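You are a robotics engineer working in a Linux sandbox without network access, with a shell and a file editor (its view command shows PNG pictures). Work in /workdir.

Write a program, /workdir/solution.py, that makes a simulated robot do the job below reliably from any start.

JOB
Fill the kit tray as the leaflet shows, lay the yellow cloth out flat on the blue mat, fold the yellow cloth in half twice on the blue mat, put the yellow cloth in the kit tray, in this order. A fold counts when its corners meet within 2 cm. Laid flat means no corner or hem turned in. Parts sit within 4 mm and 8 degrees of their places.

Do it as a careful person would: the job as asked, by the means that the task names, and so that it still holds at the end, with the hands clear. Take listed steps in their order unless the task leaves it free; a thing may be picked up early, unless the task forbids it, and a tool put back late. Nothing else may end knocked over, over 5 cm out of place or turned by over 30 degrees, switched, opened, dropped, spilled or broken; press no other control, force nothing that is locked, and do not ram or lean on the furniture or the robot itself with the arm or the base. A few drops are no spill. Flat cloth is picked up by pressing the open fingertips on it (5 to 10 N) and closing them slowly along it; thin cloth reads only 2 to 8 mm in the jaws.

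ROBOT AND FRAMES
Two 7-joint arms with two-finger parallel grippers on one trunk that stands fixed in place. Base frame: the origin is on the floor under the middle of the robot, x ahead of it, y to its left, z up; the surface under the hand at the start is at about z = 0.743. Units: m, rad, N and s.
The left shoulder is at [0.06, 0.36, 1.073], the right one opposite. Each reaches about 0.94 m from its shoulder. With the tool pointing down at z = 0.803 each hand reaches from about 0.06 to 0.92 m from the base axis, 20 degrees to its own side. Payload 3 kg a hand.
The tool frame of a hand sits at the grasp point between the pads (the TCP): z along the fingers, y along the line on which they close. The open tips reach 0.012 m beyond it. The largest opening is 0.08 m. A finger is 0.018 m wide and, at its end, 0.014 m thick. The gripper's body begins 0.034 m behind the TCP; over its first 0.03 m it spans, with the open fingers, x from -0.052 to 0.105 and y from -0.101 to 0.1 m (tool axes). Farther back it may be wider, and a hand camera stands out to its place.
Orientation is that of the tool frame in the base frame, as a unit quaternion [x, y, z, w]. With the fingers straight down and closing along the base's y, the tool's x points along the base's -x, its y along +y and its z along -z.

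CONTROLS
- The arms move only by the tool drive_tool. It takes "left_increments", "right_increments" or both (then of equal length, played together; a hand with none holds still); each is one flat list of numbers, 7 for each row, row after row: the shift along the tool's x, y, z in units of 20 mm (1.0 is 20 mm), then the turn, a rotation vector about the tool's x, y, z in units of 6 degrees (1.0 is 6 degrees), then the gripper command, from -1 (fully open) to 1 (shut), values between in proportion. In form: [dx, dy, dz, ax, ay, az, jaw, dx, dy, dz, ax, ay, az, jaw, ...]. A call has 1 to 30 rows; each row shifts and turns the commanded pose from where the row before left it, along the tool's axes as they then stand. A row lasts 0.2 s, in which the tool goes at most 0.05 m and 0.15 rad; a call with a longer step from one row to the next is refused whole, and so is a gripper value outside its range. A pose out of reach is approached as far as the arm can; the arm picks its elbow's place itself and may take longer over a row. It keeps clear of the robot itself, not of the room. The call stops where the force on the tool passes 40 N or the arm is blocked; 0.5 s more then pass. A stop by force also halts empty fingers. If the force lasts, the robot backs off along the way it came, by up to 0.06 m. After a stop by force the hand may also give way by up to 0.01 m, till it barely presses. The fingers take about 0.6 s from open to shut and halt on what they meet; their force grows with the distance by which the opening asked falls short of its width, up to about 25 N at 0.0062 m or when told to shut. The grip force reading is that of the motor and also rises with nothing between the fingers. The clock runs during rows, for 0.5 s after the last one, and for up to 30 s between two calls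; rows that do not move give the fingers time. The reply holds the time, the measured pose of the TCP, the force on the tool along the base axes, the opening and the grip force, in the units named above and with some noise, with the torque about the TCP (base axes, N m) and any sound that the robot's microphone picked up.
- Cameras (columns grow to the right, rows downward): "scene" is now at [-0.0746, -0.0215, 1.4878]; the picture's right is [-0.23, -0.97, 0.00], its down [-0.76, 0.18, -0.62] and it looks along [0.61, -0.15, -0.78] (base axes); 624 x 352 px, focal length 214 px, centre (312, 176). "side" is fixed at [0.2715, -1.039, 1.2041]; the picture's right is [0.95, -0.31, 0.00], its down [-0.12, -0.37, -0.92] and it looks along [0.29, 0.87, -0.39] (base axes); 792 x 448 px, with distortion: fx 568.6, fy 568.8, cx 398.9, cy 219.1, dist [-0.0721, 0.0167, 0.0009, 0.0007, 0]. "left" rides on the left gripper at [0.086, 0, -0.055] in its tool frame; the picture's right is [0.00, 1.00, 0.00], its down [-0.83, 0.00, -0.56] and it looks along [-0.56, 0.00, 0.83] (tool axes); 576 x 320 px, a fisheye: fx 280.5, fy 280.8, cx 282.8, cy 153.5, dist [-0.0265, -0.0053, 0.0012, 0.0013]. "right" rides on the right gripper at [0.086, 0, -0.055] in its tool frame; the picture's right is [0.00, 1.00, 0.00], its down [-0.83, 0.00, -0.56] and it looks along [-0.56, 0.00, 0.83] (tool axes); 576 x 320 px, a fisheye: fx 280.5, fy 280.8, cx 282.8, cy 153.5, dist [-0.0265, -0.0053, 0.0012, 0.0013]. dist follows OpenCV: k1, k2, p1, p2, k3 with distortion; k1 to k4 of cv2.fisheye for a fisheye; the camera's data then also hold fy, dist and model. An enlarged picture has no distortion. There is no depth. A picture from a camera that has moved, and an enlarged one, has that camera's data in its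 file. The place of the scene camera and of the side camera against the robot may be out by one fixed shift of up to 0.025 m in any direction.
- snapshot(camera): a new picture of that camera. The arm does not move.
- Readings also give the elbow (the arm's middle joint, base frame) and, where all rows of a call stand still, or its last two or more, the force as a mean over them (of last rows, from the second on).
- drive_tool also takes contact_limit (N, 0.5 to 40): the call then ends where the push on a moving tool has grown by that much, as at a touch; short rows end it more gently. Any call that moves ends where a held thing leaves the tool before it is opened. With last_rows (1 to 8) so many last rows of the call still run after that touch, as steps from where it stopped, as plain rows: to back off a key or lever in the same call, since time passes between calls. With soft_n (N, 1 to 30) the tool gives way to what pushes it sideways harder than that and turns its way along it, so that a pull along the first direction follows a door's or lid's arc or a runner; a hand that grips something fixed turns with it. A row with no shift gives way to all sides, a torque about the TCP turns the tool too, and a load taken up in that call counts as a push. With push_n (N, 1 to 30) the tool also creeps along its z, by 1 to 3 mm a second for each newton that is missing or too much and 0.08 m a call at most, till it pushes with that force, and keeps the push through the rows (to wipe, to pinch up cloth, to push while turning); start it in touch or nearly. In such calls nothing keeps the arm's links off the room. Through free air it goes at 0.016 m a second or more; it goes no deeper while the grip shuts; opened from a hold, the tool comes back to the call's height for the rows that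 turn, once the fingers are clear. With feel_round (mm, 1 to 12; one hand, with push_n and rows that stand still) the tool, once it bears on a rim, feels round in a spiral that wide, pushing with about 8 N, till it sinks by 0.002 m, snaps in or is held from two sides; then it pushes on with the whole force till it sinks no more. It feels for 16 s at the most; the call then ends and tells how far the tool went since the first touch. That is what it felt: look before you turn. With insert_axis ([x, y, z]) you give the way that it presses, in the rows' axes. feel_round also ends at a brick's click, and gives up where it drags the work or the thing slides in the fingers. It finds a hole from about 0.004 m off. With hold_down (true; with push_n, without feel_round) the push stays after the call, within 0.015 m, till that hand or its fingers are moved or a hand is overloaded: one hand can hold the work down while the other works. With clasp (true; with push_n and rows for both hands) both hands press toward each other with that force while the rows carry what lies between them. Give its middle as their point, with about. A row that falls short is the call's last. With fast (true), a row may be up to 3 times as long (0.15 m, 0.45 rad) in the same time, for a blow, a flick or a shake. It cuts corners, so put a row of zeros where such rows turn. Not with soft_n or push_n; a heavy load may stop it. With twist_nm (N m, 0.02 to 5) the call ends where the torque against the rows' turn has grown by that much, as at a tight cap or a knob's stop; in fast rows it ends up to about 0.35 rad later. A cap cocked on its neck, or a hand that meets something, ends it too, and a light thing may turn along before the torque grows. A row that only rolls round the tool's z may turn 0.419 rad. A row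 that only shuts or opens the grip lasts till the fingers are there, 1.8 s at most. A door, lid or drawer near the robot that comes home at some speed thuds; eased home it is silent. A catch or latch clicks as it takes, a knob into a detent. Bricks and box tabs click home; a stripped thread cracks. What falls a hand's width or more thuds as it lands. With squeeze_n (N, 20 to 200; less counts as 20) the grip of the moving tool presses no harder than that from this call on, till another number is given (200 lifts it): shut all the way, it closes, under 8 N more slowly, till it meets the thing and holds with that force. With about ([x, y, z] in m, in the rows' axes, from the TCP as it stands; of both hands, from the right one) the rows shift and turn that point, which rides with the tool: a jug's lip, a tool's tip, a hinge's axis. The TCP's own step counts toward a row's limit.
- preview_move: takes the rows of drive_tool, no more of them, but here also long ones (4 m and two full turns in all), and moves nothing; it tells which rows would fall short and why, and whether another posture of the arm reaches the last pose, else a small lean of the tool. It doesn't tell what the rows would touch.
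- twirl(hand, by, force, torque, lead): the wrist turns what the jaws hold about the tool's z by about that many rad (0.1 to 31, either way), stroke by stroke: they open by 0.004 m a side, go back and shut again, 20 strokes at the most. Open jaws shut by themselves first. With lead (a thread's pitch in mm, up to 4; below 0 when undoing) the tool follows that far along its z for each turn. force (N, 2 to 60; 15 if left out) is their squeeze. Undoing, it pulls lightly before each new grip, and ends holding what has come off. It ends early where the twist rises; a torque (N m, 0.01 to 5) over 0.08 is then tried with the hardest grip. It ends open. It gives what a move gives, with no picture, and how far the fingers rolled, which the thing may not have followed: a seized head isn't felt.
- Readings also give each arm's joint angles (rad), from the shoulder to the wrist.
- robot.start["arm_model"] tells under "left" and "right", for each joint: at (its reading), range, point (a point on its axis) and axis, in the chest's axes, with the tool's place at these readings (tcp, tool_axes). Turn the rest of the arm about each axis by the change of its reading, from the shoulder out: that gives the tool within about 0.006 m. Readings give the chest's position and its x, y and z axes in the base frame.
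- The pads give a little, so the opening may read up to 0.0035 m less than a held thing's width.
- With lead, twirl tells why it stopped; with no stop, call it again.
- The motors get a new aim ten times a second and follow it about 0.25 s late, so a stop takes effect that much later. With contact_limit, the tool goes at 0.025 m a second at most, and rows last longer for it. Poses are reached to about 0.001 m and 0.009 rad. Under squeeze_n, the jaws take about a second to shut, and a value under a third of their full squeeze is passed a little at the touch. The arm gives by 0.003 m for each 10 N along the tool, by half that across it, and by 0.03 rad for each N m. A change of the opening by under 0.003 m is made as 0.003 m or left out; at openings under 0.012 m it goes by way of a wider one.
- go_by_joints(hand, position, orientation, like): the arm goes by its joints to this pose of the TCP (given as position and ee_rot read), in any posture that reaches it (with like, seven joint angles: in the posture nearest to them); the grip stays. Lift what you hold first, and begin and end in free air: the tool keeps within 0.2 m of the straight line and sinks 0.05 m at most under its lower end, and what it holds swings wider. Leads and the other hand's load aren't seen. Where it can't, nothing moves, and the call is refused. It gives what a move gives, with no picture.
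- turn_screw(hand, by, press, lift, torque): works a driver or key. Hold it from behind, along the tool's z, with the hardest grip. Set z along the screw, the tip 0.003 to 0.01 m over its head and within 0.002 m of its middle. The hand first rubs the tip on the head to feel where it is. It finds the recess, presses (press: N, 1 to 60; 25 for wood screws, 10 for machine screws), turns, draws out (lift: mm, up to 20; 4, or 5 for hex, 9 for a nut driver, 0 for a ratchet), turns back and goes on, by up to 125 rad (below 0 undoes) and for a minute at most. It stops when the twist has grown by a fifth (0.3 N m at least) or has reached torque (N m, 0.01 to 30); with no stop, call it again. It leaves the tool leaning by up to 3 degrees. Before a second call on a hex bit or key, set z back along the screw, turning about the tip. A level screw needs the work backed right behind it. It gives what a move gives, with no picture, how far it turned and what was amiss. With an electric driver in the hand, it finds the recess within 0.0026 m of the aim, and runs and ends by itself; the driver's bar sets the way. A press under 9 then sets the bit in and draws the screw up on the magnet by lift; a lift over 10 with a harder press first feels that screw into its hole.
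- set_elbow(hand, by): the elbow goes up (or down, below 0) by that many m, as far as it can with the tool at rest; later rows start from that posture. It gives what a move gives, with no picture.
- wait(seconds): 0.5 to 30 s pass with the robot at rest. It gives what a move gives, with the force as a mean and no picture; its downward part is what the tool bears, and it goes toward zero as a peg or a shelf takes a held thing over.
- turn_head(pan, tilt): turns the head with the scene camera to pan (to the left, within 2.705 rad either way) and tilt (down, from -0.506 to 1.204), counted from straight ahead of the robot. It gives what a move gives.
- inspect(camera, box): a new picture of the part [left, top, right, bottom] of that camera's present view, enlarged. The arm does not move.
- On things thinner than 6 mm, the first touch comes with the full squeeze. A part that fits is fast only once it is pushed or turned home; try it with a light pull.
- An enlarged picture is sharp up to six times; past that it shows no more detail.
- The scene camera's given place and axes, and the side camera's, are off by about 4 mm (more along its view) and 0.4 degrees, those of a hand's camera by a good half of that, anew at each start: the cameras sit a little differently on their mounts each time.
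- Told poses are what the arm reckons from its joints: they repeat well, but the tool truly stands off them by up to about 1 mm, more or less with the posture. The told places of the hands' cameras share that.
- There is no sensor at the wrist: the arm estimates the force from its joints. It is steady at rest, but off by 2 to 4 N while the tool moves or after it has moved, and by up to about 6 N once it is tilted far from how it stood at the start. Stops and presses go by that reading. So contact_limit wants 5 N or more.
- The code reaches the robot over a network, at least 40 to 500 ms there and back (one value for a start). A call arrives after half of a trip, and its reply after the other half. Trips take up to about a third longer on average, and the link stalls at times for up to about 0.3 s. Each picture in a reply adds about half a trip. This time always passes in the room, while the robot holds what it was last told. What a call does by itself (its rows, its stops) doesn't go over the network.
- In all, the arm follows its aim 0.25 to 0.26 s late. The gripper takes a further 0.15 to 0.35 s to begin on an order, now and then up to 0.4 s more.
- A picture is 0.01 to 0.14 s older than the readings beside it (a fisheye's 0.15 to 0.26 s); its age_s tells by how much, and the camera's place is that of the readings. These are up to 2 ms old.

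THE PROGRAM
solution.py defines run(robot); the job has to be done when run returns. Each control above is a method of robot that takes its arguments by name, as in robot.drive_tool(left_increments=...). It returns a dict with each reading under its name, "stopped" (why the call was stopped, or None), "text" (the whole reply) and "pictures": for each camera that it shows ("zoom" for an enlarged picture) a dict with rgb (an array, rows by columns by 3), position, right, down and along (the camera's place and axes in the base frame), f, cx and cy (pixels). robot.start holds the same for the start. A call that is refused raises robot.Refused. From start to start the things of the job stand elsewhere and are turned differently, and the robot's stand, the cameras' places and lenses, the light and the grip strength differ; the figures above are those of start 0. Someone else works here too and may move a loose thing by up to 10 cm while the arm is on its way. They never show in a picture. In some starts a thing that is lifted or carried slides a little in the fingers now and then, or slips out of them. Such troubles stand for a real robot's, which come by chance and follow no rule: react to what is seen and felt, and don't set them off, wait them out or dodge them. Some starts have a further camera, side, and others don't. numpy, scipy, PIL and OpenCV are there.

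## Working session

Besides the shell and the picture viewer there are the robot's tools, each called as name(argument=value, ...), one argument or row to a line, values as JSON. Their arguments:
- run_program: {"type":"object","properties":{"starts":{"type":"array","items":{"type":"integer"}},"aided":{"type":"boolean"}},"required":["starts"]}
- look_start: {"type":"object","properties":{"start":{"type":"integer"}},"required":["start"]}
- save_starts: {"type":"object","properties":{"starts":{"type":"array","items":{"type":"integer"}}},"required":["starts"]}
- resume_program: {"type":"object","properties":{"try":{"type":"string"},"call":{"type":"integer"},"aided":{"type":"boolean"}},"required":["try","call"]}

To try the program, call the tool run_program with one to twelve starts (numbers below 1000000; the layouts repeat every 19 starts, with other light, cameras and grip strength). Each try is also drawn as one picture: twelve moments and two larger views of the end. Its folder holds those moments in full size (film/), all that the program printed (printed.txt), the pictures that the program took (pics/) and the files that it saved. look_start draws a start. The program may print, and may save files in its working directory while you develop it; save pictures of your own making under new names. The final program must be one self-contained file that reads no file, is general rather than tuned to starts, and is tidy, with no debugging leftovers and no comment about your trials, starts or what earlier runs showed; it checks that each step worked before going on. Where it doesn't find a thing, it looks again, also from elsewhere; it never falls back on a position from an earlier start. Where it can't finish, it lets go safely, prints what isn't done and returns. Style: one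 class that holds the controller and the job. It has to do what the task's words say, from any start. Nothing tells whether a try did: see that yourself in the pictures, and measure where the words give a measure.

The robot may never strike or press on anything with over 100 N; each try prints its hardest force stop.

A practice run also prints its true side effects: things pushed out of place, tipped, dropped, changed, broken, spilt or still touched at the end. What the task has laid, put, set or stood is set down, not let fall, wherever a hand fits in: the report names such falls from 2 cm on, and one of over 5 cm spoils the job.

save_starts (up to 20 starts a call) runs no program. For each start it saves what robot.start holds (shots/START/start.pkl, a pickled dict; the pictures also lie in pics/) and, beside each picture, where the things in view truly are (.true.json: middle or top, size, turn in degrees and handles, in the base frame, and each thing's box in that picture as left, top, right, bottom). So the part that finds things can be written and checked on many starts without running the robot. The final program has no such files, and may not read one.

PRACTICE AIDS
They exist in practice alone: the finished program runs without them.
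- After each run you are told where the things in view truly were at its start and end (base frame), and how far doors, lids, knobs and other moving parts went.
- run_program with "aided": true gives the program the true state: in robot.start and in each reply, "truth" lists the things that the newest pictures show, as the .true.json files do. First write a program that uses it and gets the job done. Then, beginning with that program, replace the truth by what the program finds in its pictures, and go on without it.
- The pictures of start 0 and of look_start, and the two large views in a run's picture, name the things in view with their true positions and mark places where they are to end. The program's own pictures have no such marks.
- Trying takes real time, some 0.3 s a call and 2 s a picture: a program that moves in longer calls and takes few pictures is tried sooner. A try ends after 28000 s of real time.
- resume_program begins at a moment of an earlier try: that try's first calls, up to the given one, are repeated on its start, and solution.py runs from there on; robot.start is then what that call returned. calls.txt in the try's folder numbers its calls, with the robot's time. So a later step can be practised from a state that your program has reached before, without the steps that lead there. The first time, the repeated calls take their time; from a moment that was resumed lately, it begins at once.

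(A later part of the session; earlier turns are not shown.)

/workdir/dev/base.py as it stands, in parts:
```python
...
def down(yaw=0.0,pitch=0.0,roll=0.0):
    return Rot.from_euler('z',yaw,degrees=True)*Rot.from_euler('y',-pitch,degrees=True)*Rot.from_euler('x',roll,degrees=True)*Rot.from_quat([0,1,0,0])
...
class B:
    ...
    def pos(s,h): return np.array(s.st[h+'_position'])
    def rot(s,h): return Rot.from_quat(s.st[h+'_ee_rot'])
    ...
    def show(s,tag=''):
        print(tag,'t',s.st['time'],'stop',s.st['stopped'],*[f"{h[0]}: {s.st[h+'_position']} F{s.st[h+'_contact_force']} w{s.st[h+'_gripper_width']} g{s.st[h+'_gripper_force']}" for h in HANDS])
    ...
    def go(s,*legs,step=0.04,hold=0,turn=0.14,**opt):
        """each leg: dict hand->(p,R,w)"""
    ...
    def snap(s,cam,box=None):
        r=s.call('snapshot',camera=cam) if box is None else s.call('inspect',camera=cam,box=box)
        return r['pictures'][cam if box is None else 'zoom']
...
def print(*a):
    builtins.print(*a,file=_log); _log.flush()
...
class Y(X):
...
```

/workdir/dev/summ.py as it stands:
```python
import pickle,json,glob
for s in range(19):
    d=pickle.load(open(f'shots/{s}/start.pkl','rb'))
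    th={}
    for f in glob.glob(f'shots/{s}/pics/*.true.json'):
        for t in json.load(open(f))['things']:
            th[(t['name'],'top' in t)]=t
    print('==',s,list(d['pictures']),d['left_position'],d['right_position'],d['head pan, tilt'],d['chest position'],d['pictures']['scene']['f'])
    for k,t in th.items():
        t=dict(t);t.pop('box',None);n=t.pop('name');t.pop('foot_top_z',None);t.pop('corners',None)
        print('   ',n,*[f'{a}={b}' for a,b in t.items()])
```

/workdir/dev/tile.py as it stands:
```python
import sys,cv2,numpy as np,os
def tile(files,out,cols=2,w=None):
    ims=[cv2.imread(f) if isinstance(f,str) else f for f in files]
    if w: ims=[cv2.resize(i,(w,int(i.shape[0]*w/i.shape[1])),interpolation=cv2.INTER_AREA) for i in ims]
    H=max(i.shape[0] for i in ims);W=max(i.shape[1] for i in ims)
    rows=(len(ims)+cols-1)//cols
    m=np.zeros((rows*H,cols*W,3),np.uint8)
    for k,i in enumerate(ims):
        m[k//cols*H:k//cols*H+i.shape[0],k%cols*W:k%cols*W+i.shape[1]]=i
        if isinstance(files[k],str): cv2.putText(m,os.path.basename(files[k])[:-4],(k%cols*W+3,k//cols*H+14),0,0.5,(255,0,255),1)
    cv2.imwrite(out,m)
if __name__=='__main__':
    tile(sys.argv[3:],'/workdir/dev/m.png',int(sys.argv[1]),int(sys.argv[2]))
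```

View /workdir/dev/m.png

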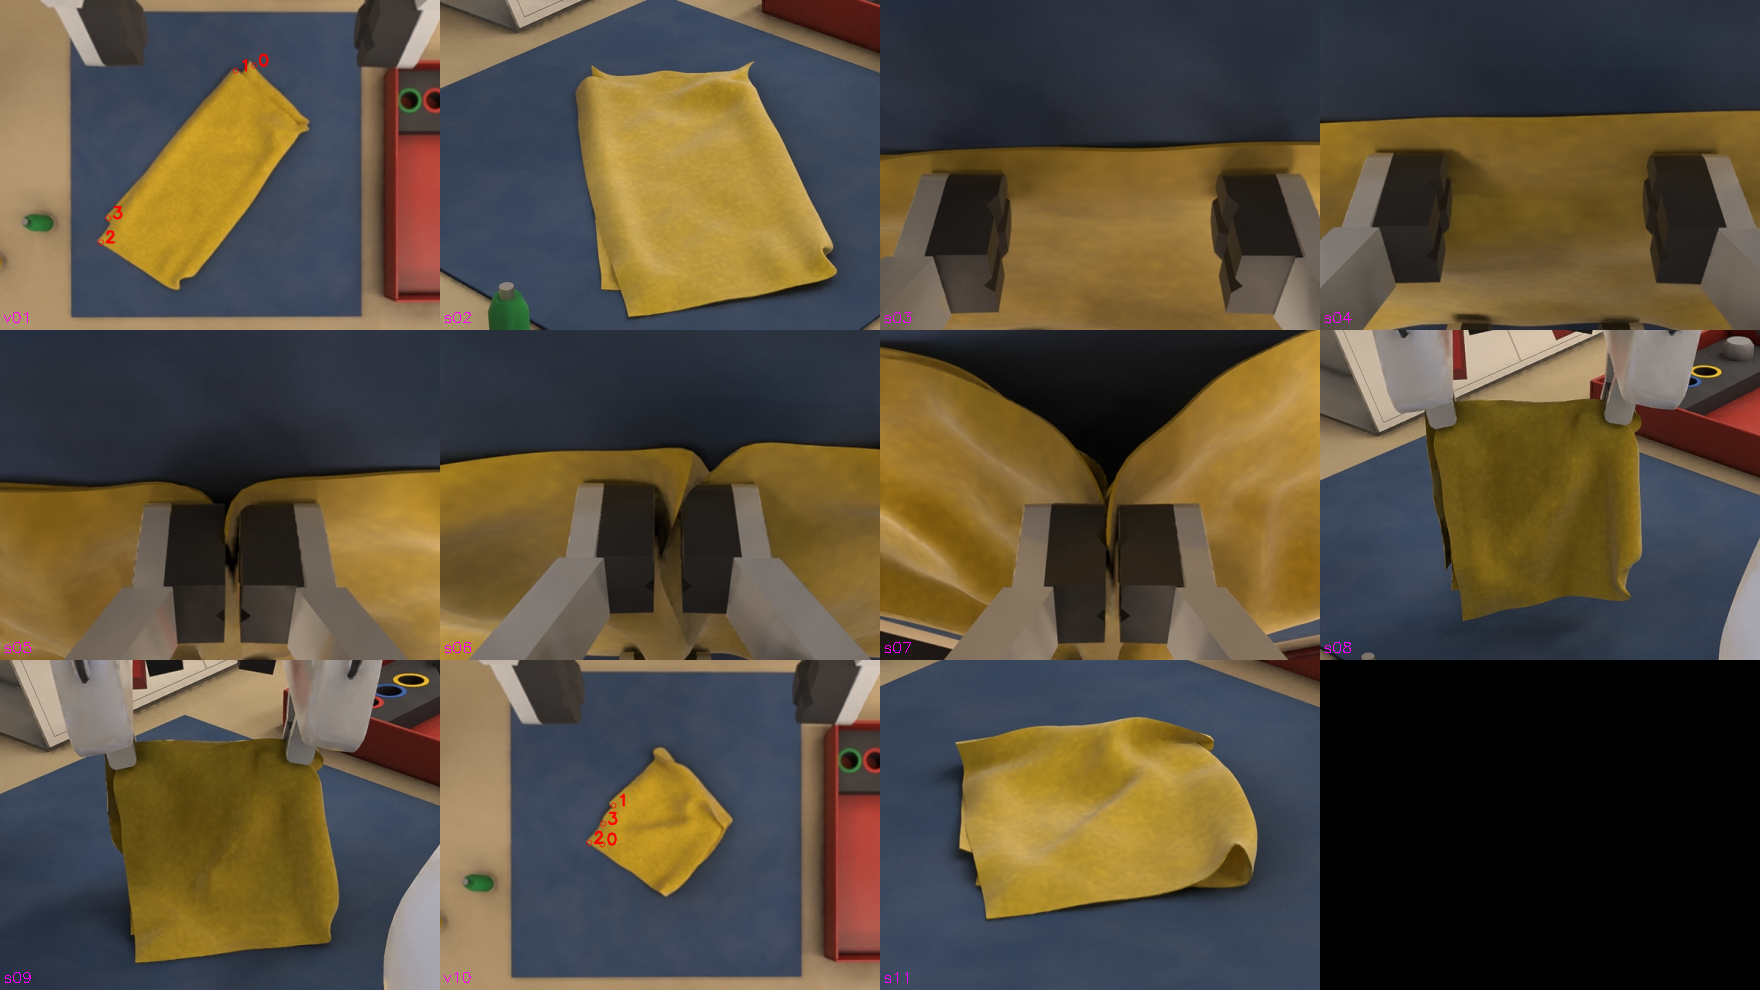

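```bash
cd /workdir; cut -c1-160 runs/008_start9/log.txt | grep -v '^down\|^lift' | head -70; cat dev/e6.py; python3 dev/tile.py 6 300 runs/008_start9/v*.png
```

```text
0.02 7 1 t 224.2 stop None l: [0.4665, -0.0106, 0.7564] F[-0.5, 1.4, 8.4] w0.0 g2.2 r: [0.45, -0.3497, 1.0498] F[0.0, -1.9, -1.4] w0.08 g0.1
  width 0.0
  open 0.93
0.02 7 6 t 243.4 stop None l: [0.4651, 0.07, 0.7563] F[-2.0, 0.2, 7.7] w0.0 g20.3 r: [0.45, -0.3497, 1.0498] F[-0.9, -1.2, -1.0] w0.08 g0.1
  width 0.0
  open 0.95
0.03 7 1 t 265.2 stop None l: [0.4653, 0.1502, 0.7565] F[0.3, 0.5, 5.4] w0.002 g2.9 r: [0.45, -0.3498, 1.0498] F[-0.3, -2.2, -0.9] w0.08 g0.1
  width 0.002
  open 0.93
0.03 7 9 t 285.4 stop None l: [0.5457, -0.0102, 0.7565] F[-1.0, 0.9, 8.4] w0.0018 g25.9 r: [0.45, -0.3497, 1.0499] F[-0.2, -1.8, -0.2] w0.08 g0.0
  width 0.0015
  open 0.91
0.045 7 1 t 304.1 stop None l: [0.5451, 0.0701, 0.7565] F[0.5, -0.1, 6.7] w0.002 g26.0 r: [0.45, -0.3497, 1.0498] F[0.5, -2.2, 0.3] w0.08 g0.0
  width 0.002
  open 0.91
0.045 7 12 t 325.3 stop None l: [0.5457, 0.1496, 0.7567] F[-0.3, -0.2, 8.3] w0.002 g26.3 r: [0.45, -0.3498, 1.0498] F[0.8, -1.7, 0.4] w0.08 g0.1
  width 0.0018
  open 0.93
0.03 4 9 t 348.0 stop None l: [0.6244, -0.0103, 0.7567] F[-1.3, 0.9, 4.0] w0.0 g20.2 r: [0.45, -0.3497, 1.0498] F[1.1, -1.7, 0.3] w0.08 g0.0
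  width 0.0
  open 0.94
0.03 12 9 t 367.9 stop None l: [0.6254, 0.0695, 0.7566] F[-0.6, 2.4, 11.8] w0.0018 g25.8 r: [0.4499, -0.3498, 1.0499] F[0.0, -0.5, -0.4] w0.08 g0.0
  width 0.0018
  open 0.89
STOP stopped in row 13 (left hand): the held thing left the tool; the commanded pose is now the measured one
0.02 12 6 t 385.3 stop stopped in row 13 (left hand): the held thing left the tool; the commanded pose is now the measured one l: [0.6258, 0.1503, 0.7568] F[-1.
  width 0.0
  open 0.89
end 406.2 [[0.414, -0.087, 0.752], [0.699, -0.056, 0.744], [0.688, 0.205, 0.746], [0.4, 0.191, 0.744]] 0.89 0.759
real 298.22412610054016
def run(robot):
    b=Y(robot); t0=time.time(); m=b.mat
    b.go({'right':b.park('right')}); h='left'
    def shot(h,tag):
        pic=b.snap(h,[203,190,363,300]); im=np.ascontiguousarray(pic['rgb']); t=b.truth('yellow cloth')
        cv2.putText(im,tag,(5,40),0,1.2,(255,0,0),3); b.k+=1; cv2.imwrite(f'v{b.k:02d}.png',im[...,::-1]); return np.array(t['own_corners'])
    V=[(0.02,7,1),(0.02,7,6),(0.03,7,1),(0.03,7,9),(0.045,7,1),(0.045,7,12),(0.03,4,9),(0.03,12,9),(0.02,12,6)]
    for n,(w,push,steps) in enumerate(V):
        g=np.array([0.465+0.08*(n//3),-0.01+0.08*(n%3)]); z=b.zt; yaw=-90 if n%2 else 0
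        b.go({h:([*g,0.80],down(yaw),w)},{h:([*g,z+0.012],)},{'step':0.004,h:([*g,z+0.003],)})
        b.go({'n':8,h:()},{'n':steps,h:(None,None,0.0)},hold=3,push_n=push); b.sync(h); b.show(f'{w} {push} {steps}'); p=b.pos(h)
        b.go({h:(p+[0,0,0.015],)},hold=2); shot(h,f'{w} {push} {steps}'); print('  width',b.st['left_gripper_width'])
        b.go({h:(p,)},step=0.004); b.go({'n':2,h:()},{'n':4,h:(None,None,w+0.004)},hold=1,push_n=5); b.sync(h)
        b.go({h:(p+[0,0,0.02],)}); shot(h,'after'); print('  open',b.truth('yellow cloth')['lies_open'])
    b.go({'left':b.park('left')}); b.look('right','end',c=m)
    print('real',time.time()-t0)
```

View /workdir/dev/m.png

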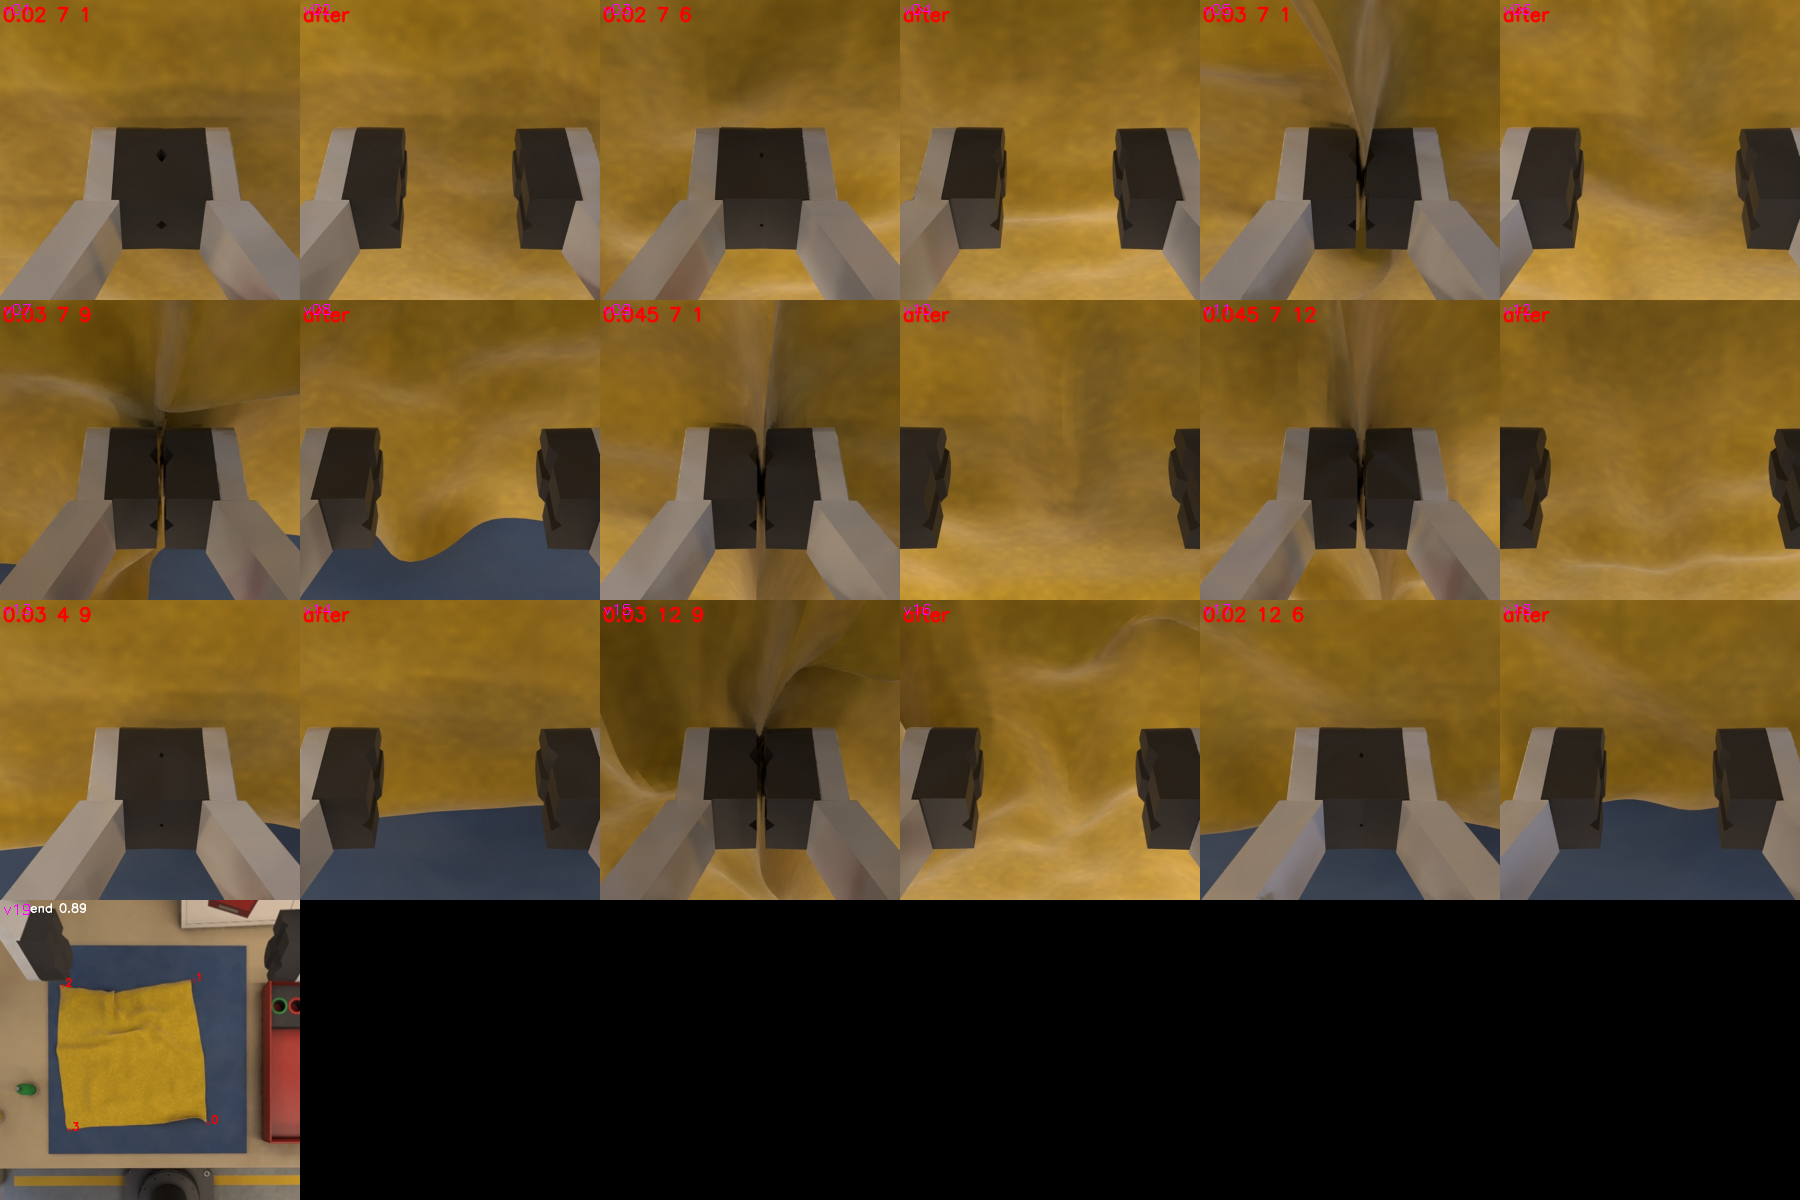

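```bash
cd /workdir; cut -c1-130 runs/007_start9/log.txt | head -70; python3 dev/tile.py 6 300 runs/007_start9/v*.png
```

```text
down t 218.3 stop None l: [0.4067, 0.1847, 0.7567] F[-2.3, 2.0, 6.7] w0.0215 g0.1 r: [0.4499, -0.3495, 1.05] F[0.3, -0.5, 0.0] w0.
[0.403 0.202 0.744]
[0.402 0.201 0.743]
shut t 223.8 stop None l: [0.4071, 0.1845, 0.7567] F[0.3, 0.9, 6.6] w0.0 g20.8 r: [0.4499, -0.3495, 1.05] F[0.3, -0.6, -0.1] w0.08
[0.402 0.2   0.743]
lift t 226.5 stop None l: [0.4363, 0.1857, 0.8142] F[-0.2, 0.4, 0.5] w0.0 g20.3 r: [0.4499, -0.3495, 1.05] F[0.4, -0.6, 0.4] w0.08
[-0.0383  0.0143 -0.0702]
[0.401 0.2   0.744]
[0.396 0.199 0.744] 0.94
down t 240.4 stop None l: [0.6789, 0.2071, 0.7565] F[-1.4, 2.3, 7.4] w0.0275 g0.8 r: [0.4498, -0.3495, 1.0501] F[0.3, -1.4, -0.8] 
[0.687 0.22  0.748]
[0.685 0.22  0.749]
shut t 245.2 stop None l: [0.6798, 0.2069, 0.7581] F[1.1, 1.7, 8.4] w0.008 g17.9 r: [0.4498, -0.3495, 1.05] F[0.3, -1.5, -0.9] w0.
[0.683 0.219 0.751]
lift t 248.0 stop None l: [0.6488, 0.207, 0.8149] F[-0.9, 1.0, 1.5] w0.002 g1.4 r: [0.4499, -0.3494, 1.05] F[-0.1, -1.5, -0.7] w0.
[ 0.0002  0.011  -0.0079]
[0.683 0.223 0.755]
[0.692 0.225 0.757] 0.91
down t 266.4 stop None l: [0.4479, 0.4516, 1.046] F[1.0, 0.0, 0.6] w0.08 g0.1 r: [0.6961, -0.0339, 0.7566] F[-1.7, -3.1, 7.8] w0.0
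[ 0.704 -0.05   0.744]
[ 0.704 -0.05   0.743]
shut t 275.8 stop None l: [0.4479, 0.4516, 1.046] F[1.0, 0.0, 0.7] w0.08 g0.0 r: [0.6955, -0.0341, 0.7564] F[-0.6, -1.3, 7.0] w0.0
[ 0.708 -0.05   0.743]
lift t 278.6 stop None l: [0.4481, 0.4516, 1.0459] F[0.4, 1.0, 0.8] w0.08 g0.0 r: [0.6662, -0.0354, 0.8125] F[-0.5, -2.4, -1.6] w0
[ 0.0438 -0.0136 -0.0685]
[ 0.714 -0.048  0.744]
[ 0.714 -0.049  0.744] 0.93
down t 292.7 stop None l: [0.4478, 0.4514, 1.0459] F[-0.3, 0.9, -0.2] w0.08 g0.1 r: [0.4389, -0.0581, 0.7562] F[-2.3, -2.3, 7.3] w
[ 0.431 -0.075  0.743]
[ 0.432 -0.075  0.743]
shut t 297.4 stop None l: [0.4479, 0.4514, 1.0459] F[-0.4, 1.0, -0.1] w0.08 g0.1 r: [0.4397, -0.0583, 0.7565] F[-0.4, -1.3, 7.2] w
[ 0.441 -0.077  0.743]
lift t 300.4 stop None l: [0.448, 0.4514, 1.0458] F[-0.2, 1.2, -0.3] w0.08 g0.0 r: [0.4691, -0.0574, 0.8135] F[0.1, -1.0, -0.7] w0
[-0.0101 -0.0146 -0.0165]
[ 0.415 -0.07   0.744]
[ 0.415 -0.071  0.744] 0.93
real 126.89343428611755
```

View /workdir/dev/m.png

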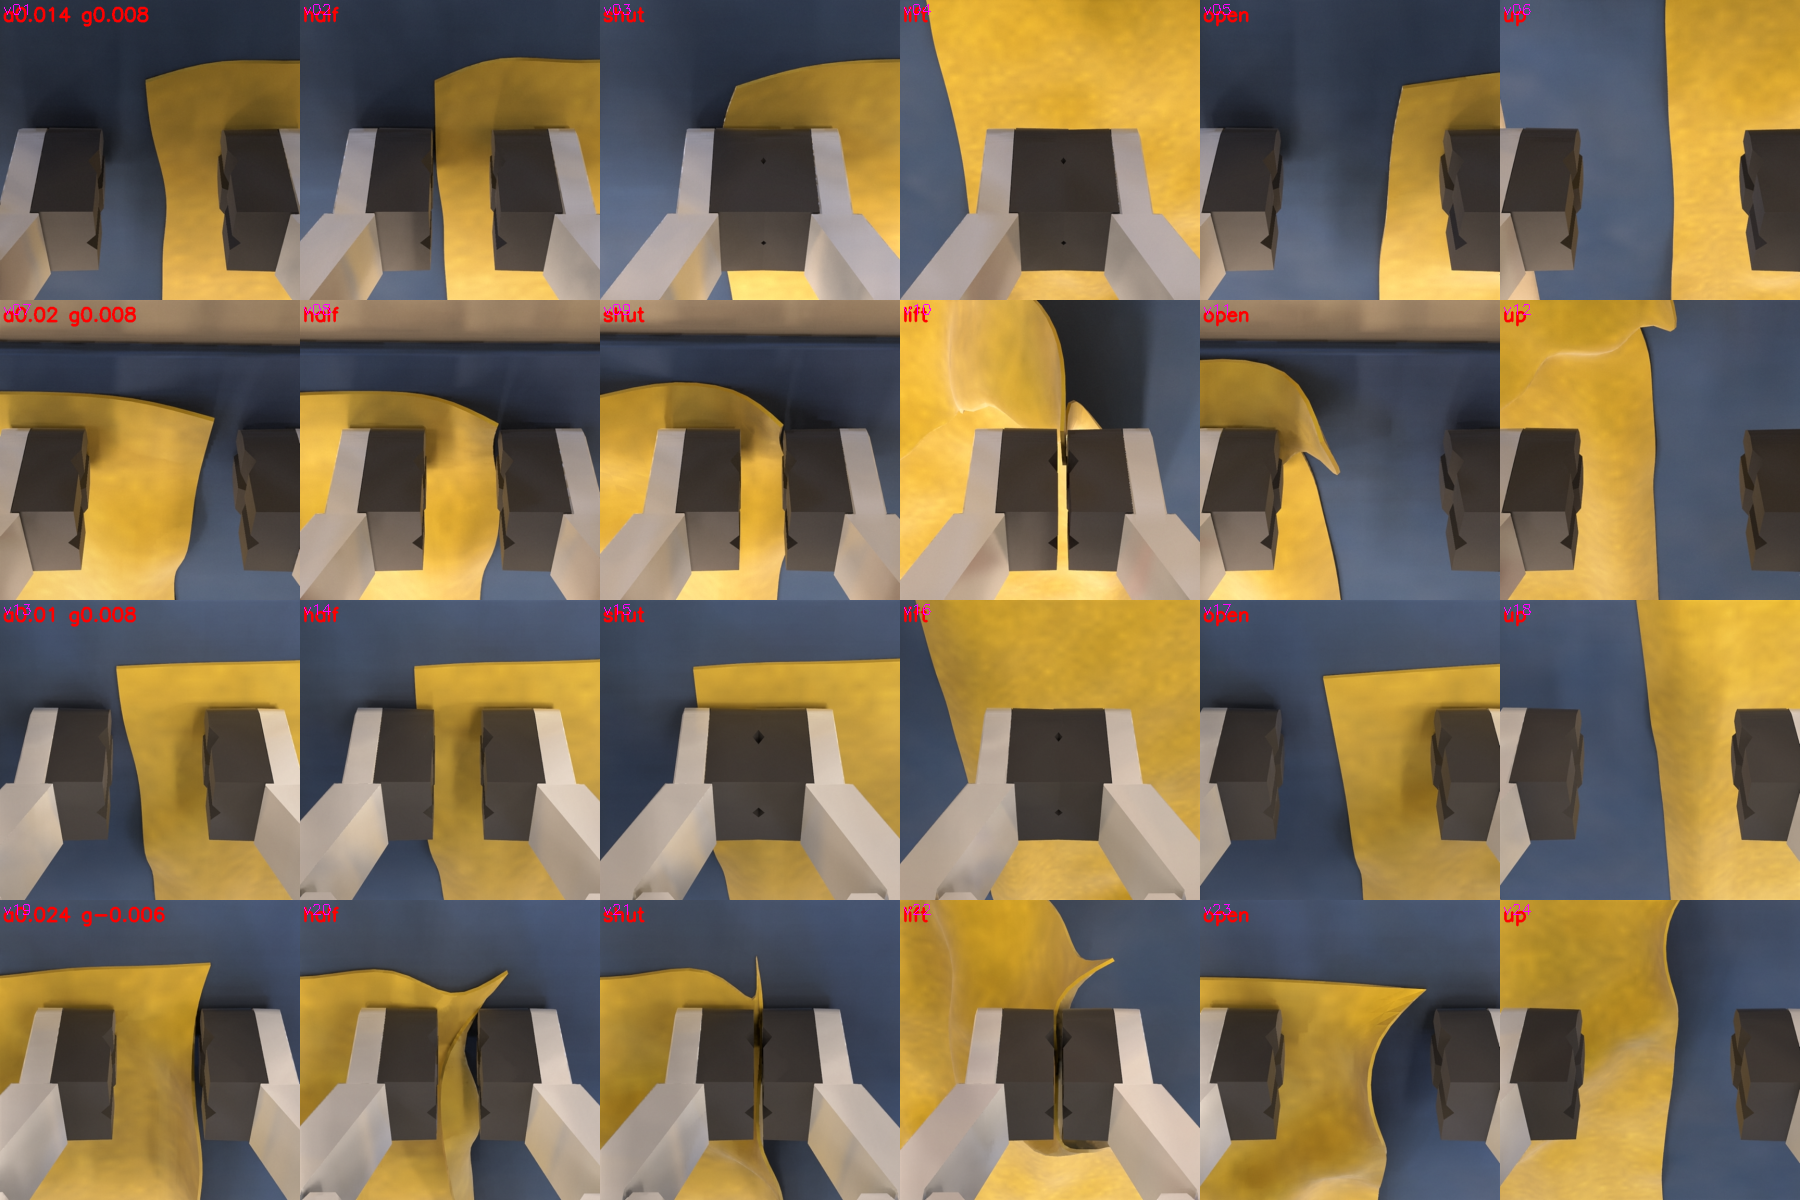

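```bash
cd /workdir; python3 - <<'E'
import cv2,numpy as np
a=cv2.imread('runs/012_start9/v13.png'); b=cv2.imread('runs/012_start9/v09.png'); print(a.shape)
c=cv2.imread('runs/014_start9/s07.png'); print(c.shape)
A=cv2.resize(a[170:530,130:490],(800,800),interpolation=cv2.INTER_CUBIC);B=cv2.resize(b[100:460,130:490],(800,800),interpolation=cv2.INTER_CUBIC)
C=cv2.resize(c,(1600,int(1600*c.shape[0]/c.shape[1])),interpolation=cv2.INTER_CUBIC)
cv2.imwrite('dev/m.png',np.vstack([np.hstack([A,B]),C[100:]]))
E
```

```text
(576, 576, 3)
(447, 792, 3)
```

View /workdir/dev/m.png

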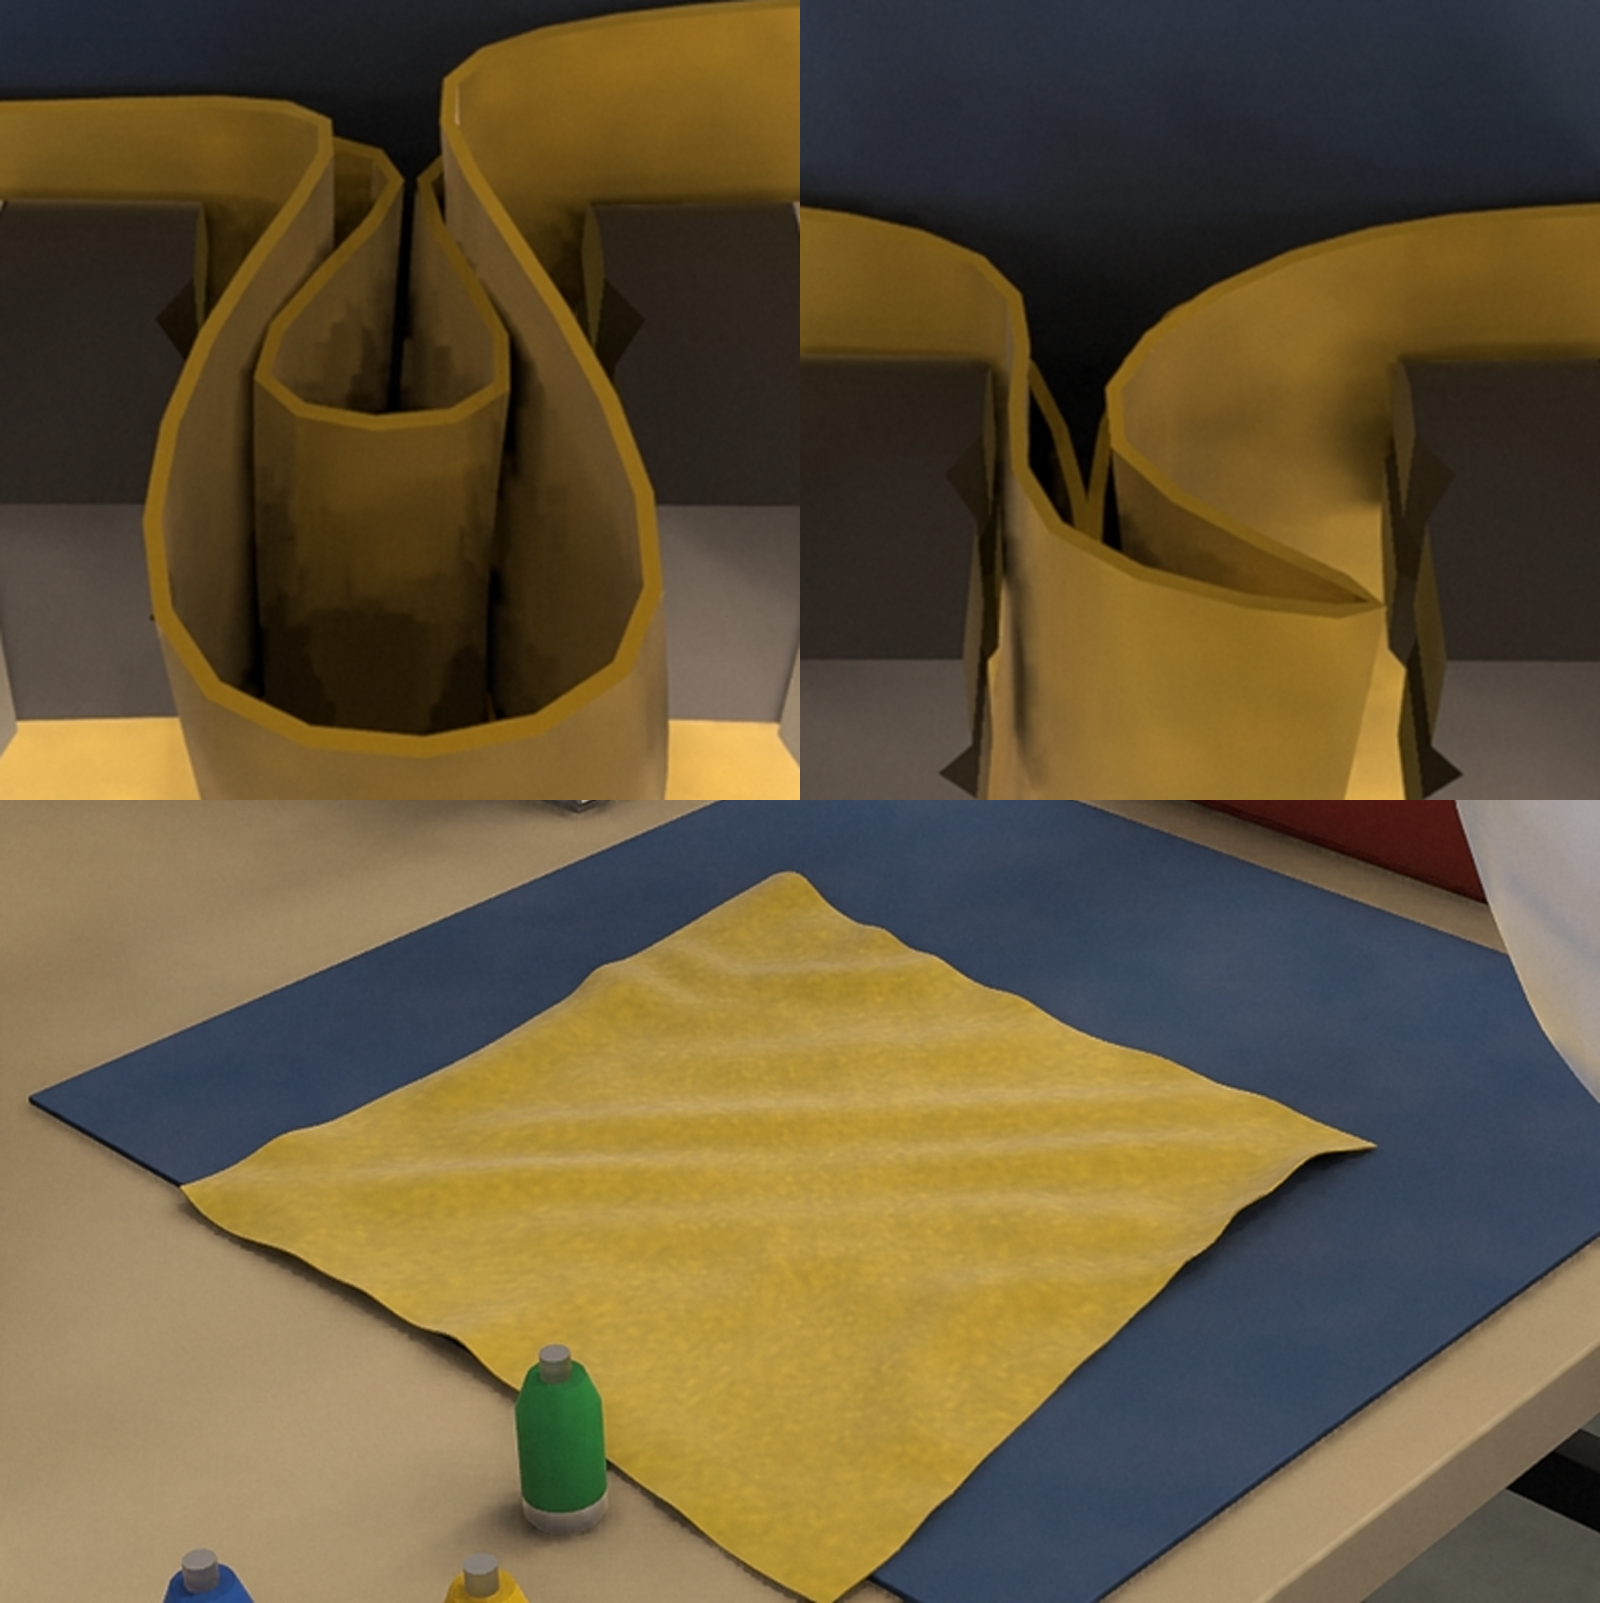

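```bash
cd /workdir; python3 dev/summ.py > dev/layouts.txt; python3 - <<'E'
import re
cur=None
for l in open('/workdir/dev/layouts.txt'):
    if l.startswith('=='): print(); print(l.split()[1],end=': ')
    else:
        m=re.search(r'(centre|top)=\[([^\]]*)\]',l); n=l.split('centre=')[0].split('top=')[0].strip()
        if 'top=' in l and 'tray' in l: continue
        x=[float(v) for v in m.group(2).split(',')]
        print(n.split()[0][:3]+n.split()[-1][:1],'%.2f,%.2f'%(x[0],x[1]),end=' | ')
E
cat > dev/e18.py <<'E'
import pickle
def run(robot):
    b=Y(robot); m=b.mat; tray=m[:2]+[-0.03,-0.345]; rack=tray+[0.11,0.02]; out=[]
    def view(p,yaw,pitch,dist,box=(143,13,423,293)):
        R=down(yaw,pitch); along=R.apply([-0.56,0,0.83]); cam=np.array(p)-along*dist
        b.go({'right':(cam-R.apply([0.086,0,-0.055]),R,0.08)},hold=2); pic=b.snap('right',list(box)); b.show('view')
        out.append((pic,b.pos('right'),b.rot('right').as_quat()))
    b.go({'right':([tray[0]-0.05,tray[1],1.1],down(0,-30)),'left':([0.45,0.27,1.15],down(0,-30))},hold=2)
    out.append((b.snap('right'),b.pos('right'),b.rot('right').as_quat())); out.append((b.snap('left'),b.pos('left'),b.rot('left').as_quat()))
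    for yaw,pitch,dist in((0,-25,0.28),(0,0,0.26),(90,0,0.26),(-90,0,0.26)):
        view([*rack,0.765],yaw,pitch,dist)
    b.go({'right':([*(rack+[-0.022,-0.06]),0.9],down(90),0.0)})
    b.go({'right':([*(rack+[-0.022,-0.06]),0.80],)})
    b.go({'right':([*(rack+[-0.022,-0.06]),0.76],)},step=0.001,contact_limit=5); b.show('touch')
    b.go({'right':([*(rack+[-0.022,-0.06]),0.9],)})
    pickle.dump(out,open('views.pkl','wb'))
E
cat dev/base.py dev/e18.py > solution.py
```

```text
0: gref 0.41,0.20 | redf 0.52,0.18 | bluf 0.42,0.32 | yelf 0.51,0.12 | purr 0.53,0.26 | yelc 0.72,0.13 | blum 0.61,-0.12 | kitt 0.58,-0.47 | 
1: gref 0.56,0.37 | redf 0.49,0.33 | bluf 0.61,0.16 | yelf 0.49,0.25 | purr 0.58,0.28 | yelc 0.80,0.26 | blum 0.66,-0.07 | kitt 0.63,-0.41 | 
2: gref 0.35,0.20 | redf 0.44,0.38 | bluf 0.30,0.24 | yelf 0.32,0.29 | purr 0.48,0.29 | yelc 0.58,0.26 | blum 0.51,-0.02 | 
3: gref 0.54,0.39 | redf 0.54,0.44 | bluf 0.45,0.46 | yelf 0.43,0.22 | purr 0.52,0.29 | yelc 0.71,0.25 | blum 0.61,-0.02 | kitt 0.58,-0.36 | 
4: gref 0.48,0.24 | redf 0.48,0.12 | bluf 0.37,0.13 | yelf 0.62,0.15 | purr 0.58,0.24 | yelc 0.77,0.21 | blum 0.61,-0.12 | kitt 0.58,-0.47 | 
5: gref 0.50,0.12 | redf 0.55,0.15 | bluf 0.43,0.27 | yelf 0.50,0.21 | purr 0.55,0.38 | yelc 0.74,0.20 | blum 0.61,-0.12 | kitt 0.58,-0.47 | serl 0.98,-0.35 | 
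6: gref 0.55,0.20 | redf 0.61,0.17 | bluf 0.50,0.19 | yelf 0.53,0.31 | purr 0.67,0.33 | yelc 0.75,0.25 | blum 0.66,-0.07 | kitt 0.63,-0.41 | serl 1.06,-0.25 | 
7: gref 0.37,0.24 | redf 0.40,0.10 | bluf 0.45,0.14 | yelf 0.47,0.05 | purr 0.56,0.17 | yelc 0.68,0.11 | blum 0.56,-0.17 | serl 0.97,-0.36 | kitt 0.53,-0.52 | 
8: gref 0.43,0.20 | redf 0.51,0.20 | bluf 0.57,0.17 | yelf 0.64,0.26 | purr 0.47,0.31 | yelc 0.72,0.23 | blum 0.61,-0.12 | kitt 0.58,-0.47 | 
9: gref 0.48,0.26 | redf 0.54,0.48 | bluf 0.48,0.37 | yelf 0.43,0.33 | purr 0.38,0.45 | yelc 0.68,0.31 | blum 0.56,0.03 | kitt 0.53,-0.32 | 
10: gref 0.42,0.11 | redf 0.49,0.12 | bluf 0.36,0.10 | yelf 0.51,0.24 | purr 0.55,0.32 | yelc 0.70,0.12 | blum 0.56,-0.17 | kitt 0.53,-0.52 | 
11: gref 0.50,0.14 | redf 0.49,0.22 | bluf 0.35,0.12 | yelf 0.40,0.11 | purr 0.52,0.35 | yelc 0.64,0.17 | blum 0.56,-0.12 | kitt 0.53,-0.47 | serl 0.88,-0.42 | 
12: gref 0.69,0.30 | redf 0.56,0.20 | bluf 0.44,0.41 | yelf 0.66,0.20 | purr 0.48,0.23 | yelc 0.74,0.30 | blum 0.66,-0.07 | kitt 0.63,-0.41 | serl 1.00,-0.30 | 
13: gref 0.52,0.29 | redf 0.49,0.34 | bluf 0.39,0.28 | yelf 0.45,0.17 | purr 0.44,0.43 | yelc 0.65,0.29 | blum 0.56,-0.07 | kitt 0.53,-0.41 | 
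14: gref 0.34,0.15 | redf 0.29,0.21 | bluf 0.44,0.28 | yelf 0.27,0.13 | purr 0.41,0.20 | yelc 0.58,0.23 | blum 0.46,-0.12 | serl 0.84,-0.33 | kitt 0.43,-0.47 | 
15: gref 0.67,0.31 | redf 0.53,0.26 | bluf 0.56,0.34 | yelf 0.57,0.48 | purr 0.60,0.27 | yelc 0.79,0.29 | blum 0.66,-0.02 | kitt 0.63,-0.36 | 
16: gref 0.52,0.25 | redf 0.55,0.29 | bluf 0.46,0.26 | yelf 0.41,0.24 | purr 0.47,0.36 | yelc 0.73,0.35 | blum 0.61,-0.02 | kitt 0.58,-0.36 | 
17: gref 0.42,0.11 | redf 0.31,0.16 | bluf 0.48,0.33 | yelf 0.29,0.22 | purr 0.36,0.23 | yelc 0.54,0.24 | blum 0.46,-0.12 | kitt 0.43,-0.47 | serl 0.83,-0.39 | 
18: gref 0.56,0.38 | redf 0.50,0.34 | bluf 0.43,0.22 | yelf 0.61,0.24 | purr 0.49,0.27 | yelc 0.73,0.32 | blum 0.61,-0.02 | kitt 0.58,-0.36 | 
```

run_program(
  starts=[0,7],
  aided=true,
)

```text
start 0: the program ran to its end; ended at 31 s after 15 calls; force stops 0; side effects: none; picture: runs/020_start0/film.png
truly, at the start (base frame, m): green service fuse middle [0.41, 0.199, 0.765], turned 63.0 degrees; red service fuse middle [0.522, 0.177, 0.765], turned 118.0 degrees; blue service fuse middle [0.424, 0.317, 0.765], turned -141.0 degrees; yellow service fuse middle [0.505, 0.12, 0.765], turned -28.0 degrees; purple tape roll middle [0.525, 0.256, 0.749], turned 45.0 degrees; yellow cloth middle [0.716, 0.13, 0.76], its own corners [[0.717, 0.244, 0.742], [0.683, 0.173, 0.741], [0.669, -0.004, 0.744], [0.754, 0.129, 0.755]], 22% lying open; blue mat top [0.61, -0.12, 0.743], turned -90.0 degrees; kit tray top [0.54, -0.465, 0.744], turned -90.0 degrees; kit tray middle [0.58, -0.465, 0.76], turned -90.0 degrees
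truly, at the end (base frame, m): green service fuse middle [0.41, 0.199, 0.765], turned 63.0 degrees; red service fuse middle [0.522, 0.177, 0.765], turned 118.0 degrees; blue service fuse middle [0.424, 0.317, 0.765], turned -141.0 degrees; yellow service fuse middle [0.505, 0.12, 0.765], turned -28.0 degrees; purple tape roll middle [0.525, 0.256, 0.749], turned 45.0 degrees; yellow cloth middle [0.716, 0.13, 0.76], its own corners [[0.717, 0.244, 0.742], [0.683, 0.173, 0.741], [0.669, -0.004, 0.744], [0.754, 0.129, 0.755]], 22% lying open; blue mat top [0.61, -0.12, 0.743], turned -90.0 degrees; kit tray top [0.54, -0.465, 0.744], turned -90.0 degrees; kit tray middle [0.58, -0.465, 0.76], turned -90.0 degrees; service kit leaflet middle [0.943, -0.31, 0.873], turned -97.0 degrees

start 7: the program ran to its end; ended at 33 s after 15 calls; force stops 0; side effects: none; picture: runs/020_start7/film.png
truly, at the start (base frame, m): green service fuse middle [0.37, 0.237, 0.765], turned 173.0 degrees; red service fuse middle [0.402, 0.105, 0.765], turned 164.0 degrees; blue service fuse middle [0.452, 0.141, 0.765], turned -154.0 degrees; yellow service fuse middle [0.472, 0.047, 0.765], turned -91.0 degrees; purple tape roll middle [0.557, 0.17, 0.749], turned -172.0 degrees; yellow cloth middle [0.681, 0.112, 0.759], its own corners [[0.714, 0.197, 0.741], [0.679, 0.109, 0.74], [0.588, 0.018, 0.744], [0.622, 0.169, 0.742]], 25% lying open; blue mat top [0.56, -0.17, 0.743], turned -90.0 degrees; kit tray top [0.49, -0.515, 0.744], turned -90.0 degrees; service kit leaflet middle [0.968, -0.365, 0.873], turned -96.0 degrees; kit tray middle [0.53, -0.515, 0.76], turned -90.0 degrees
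truly, at the end (base frame, m): green service fuse middle [0.37, 0.237, 0.765], turned 173.0 degrees; red service fuse middle [0.402, 0.105, 0.765], turned 164.0 degrees; blue service fuse middle [0.452, 0.141, 0.765], turned -154.0 degrees; yellow service fuse middle [0.472, 0.047, 0.765], turned -91.0 degrees; purple tape roll middle [0.557, 0.17, 0.749], turned -172.0 degrees; yellow cloth middle [0.681, 0.112, 0.759], its own corners [[0.714, 0.197, 0.741], [0.679, 0.109, 0.74], [0.588, 0.018, 0.744], [0.622, 0.169, 0.742]], 25% lying open; blue mat top [0.56, -0.17, 0.743], turned -90.0 degrees; kit tray top [0.49, -0.515, 0.744], turned -90.0 degrees; kit tray middle [0.53, -0.515, 0.76], turned -90.0 degrees; service kit leaflet middle [0.968, -0.365, 0.873], turned -96.0 degrees
```

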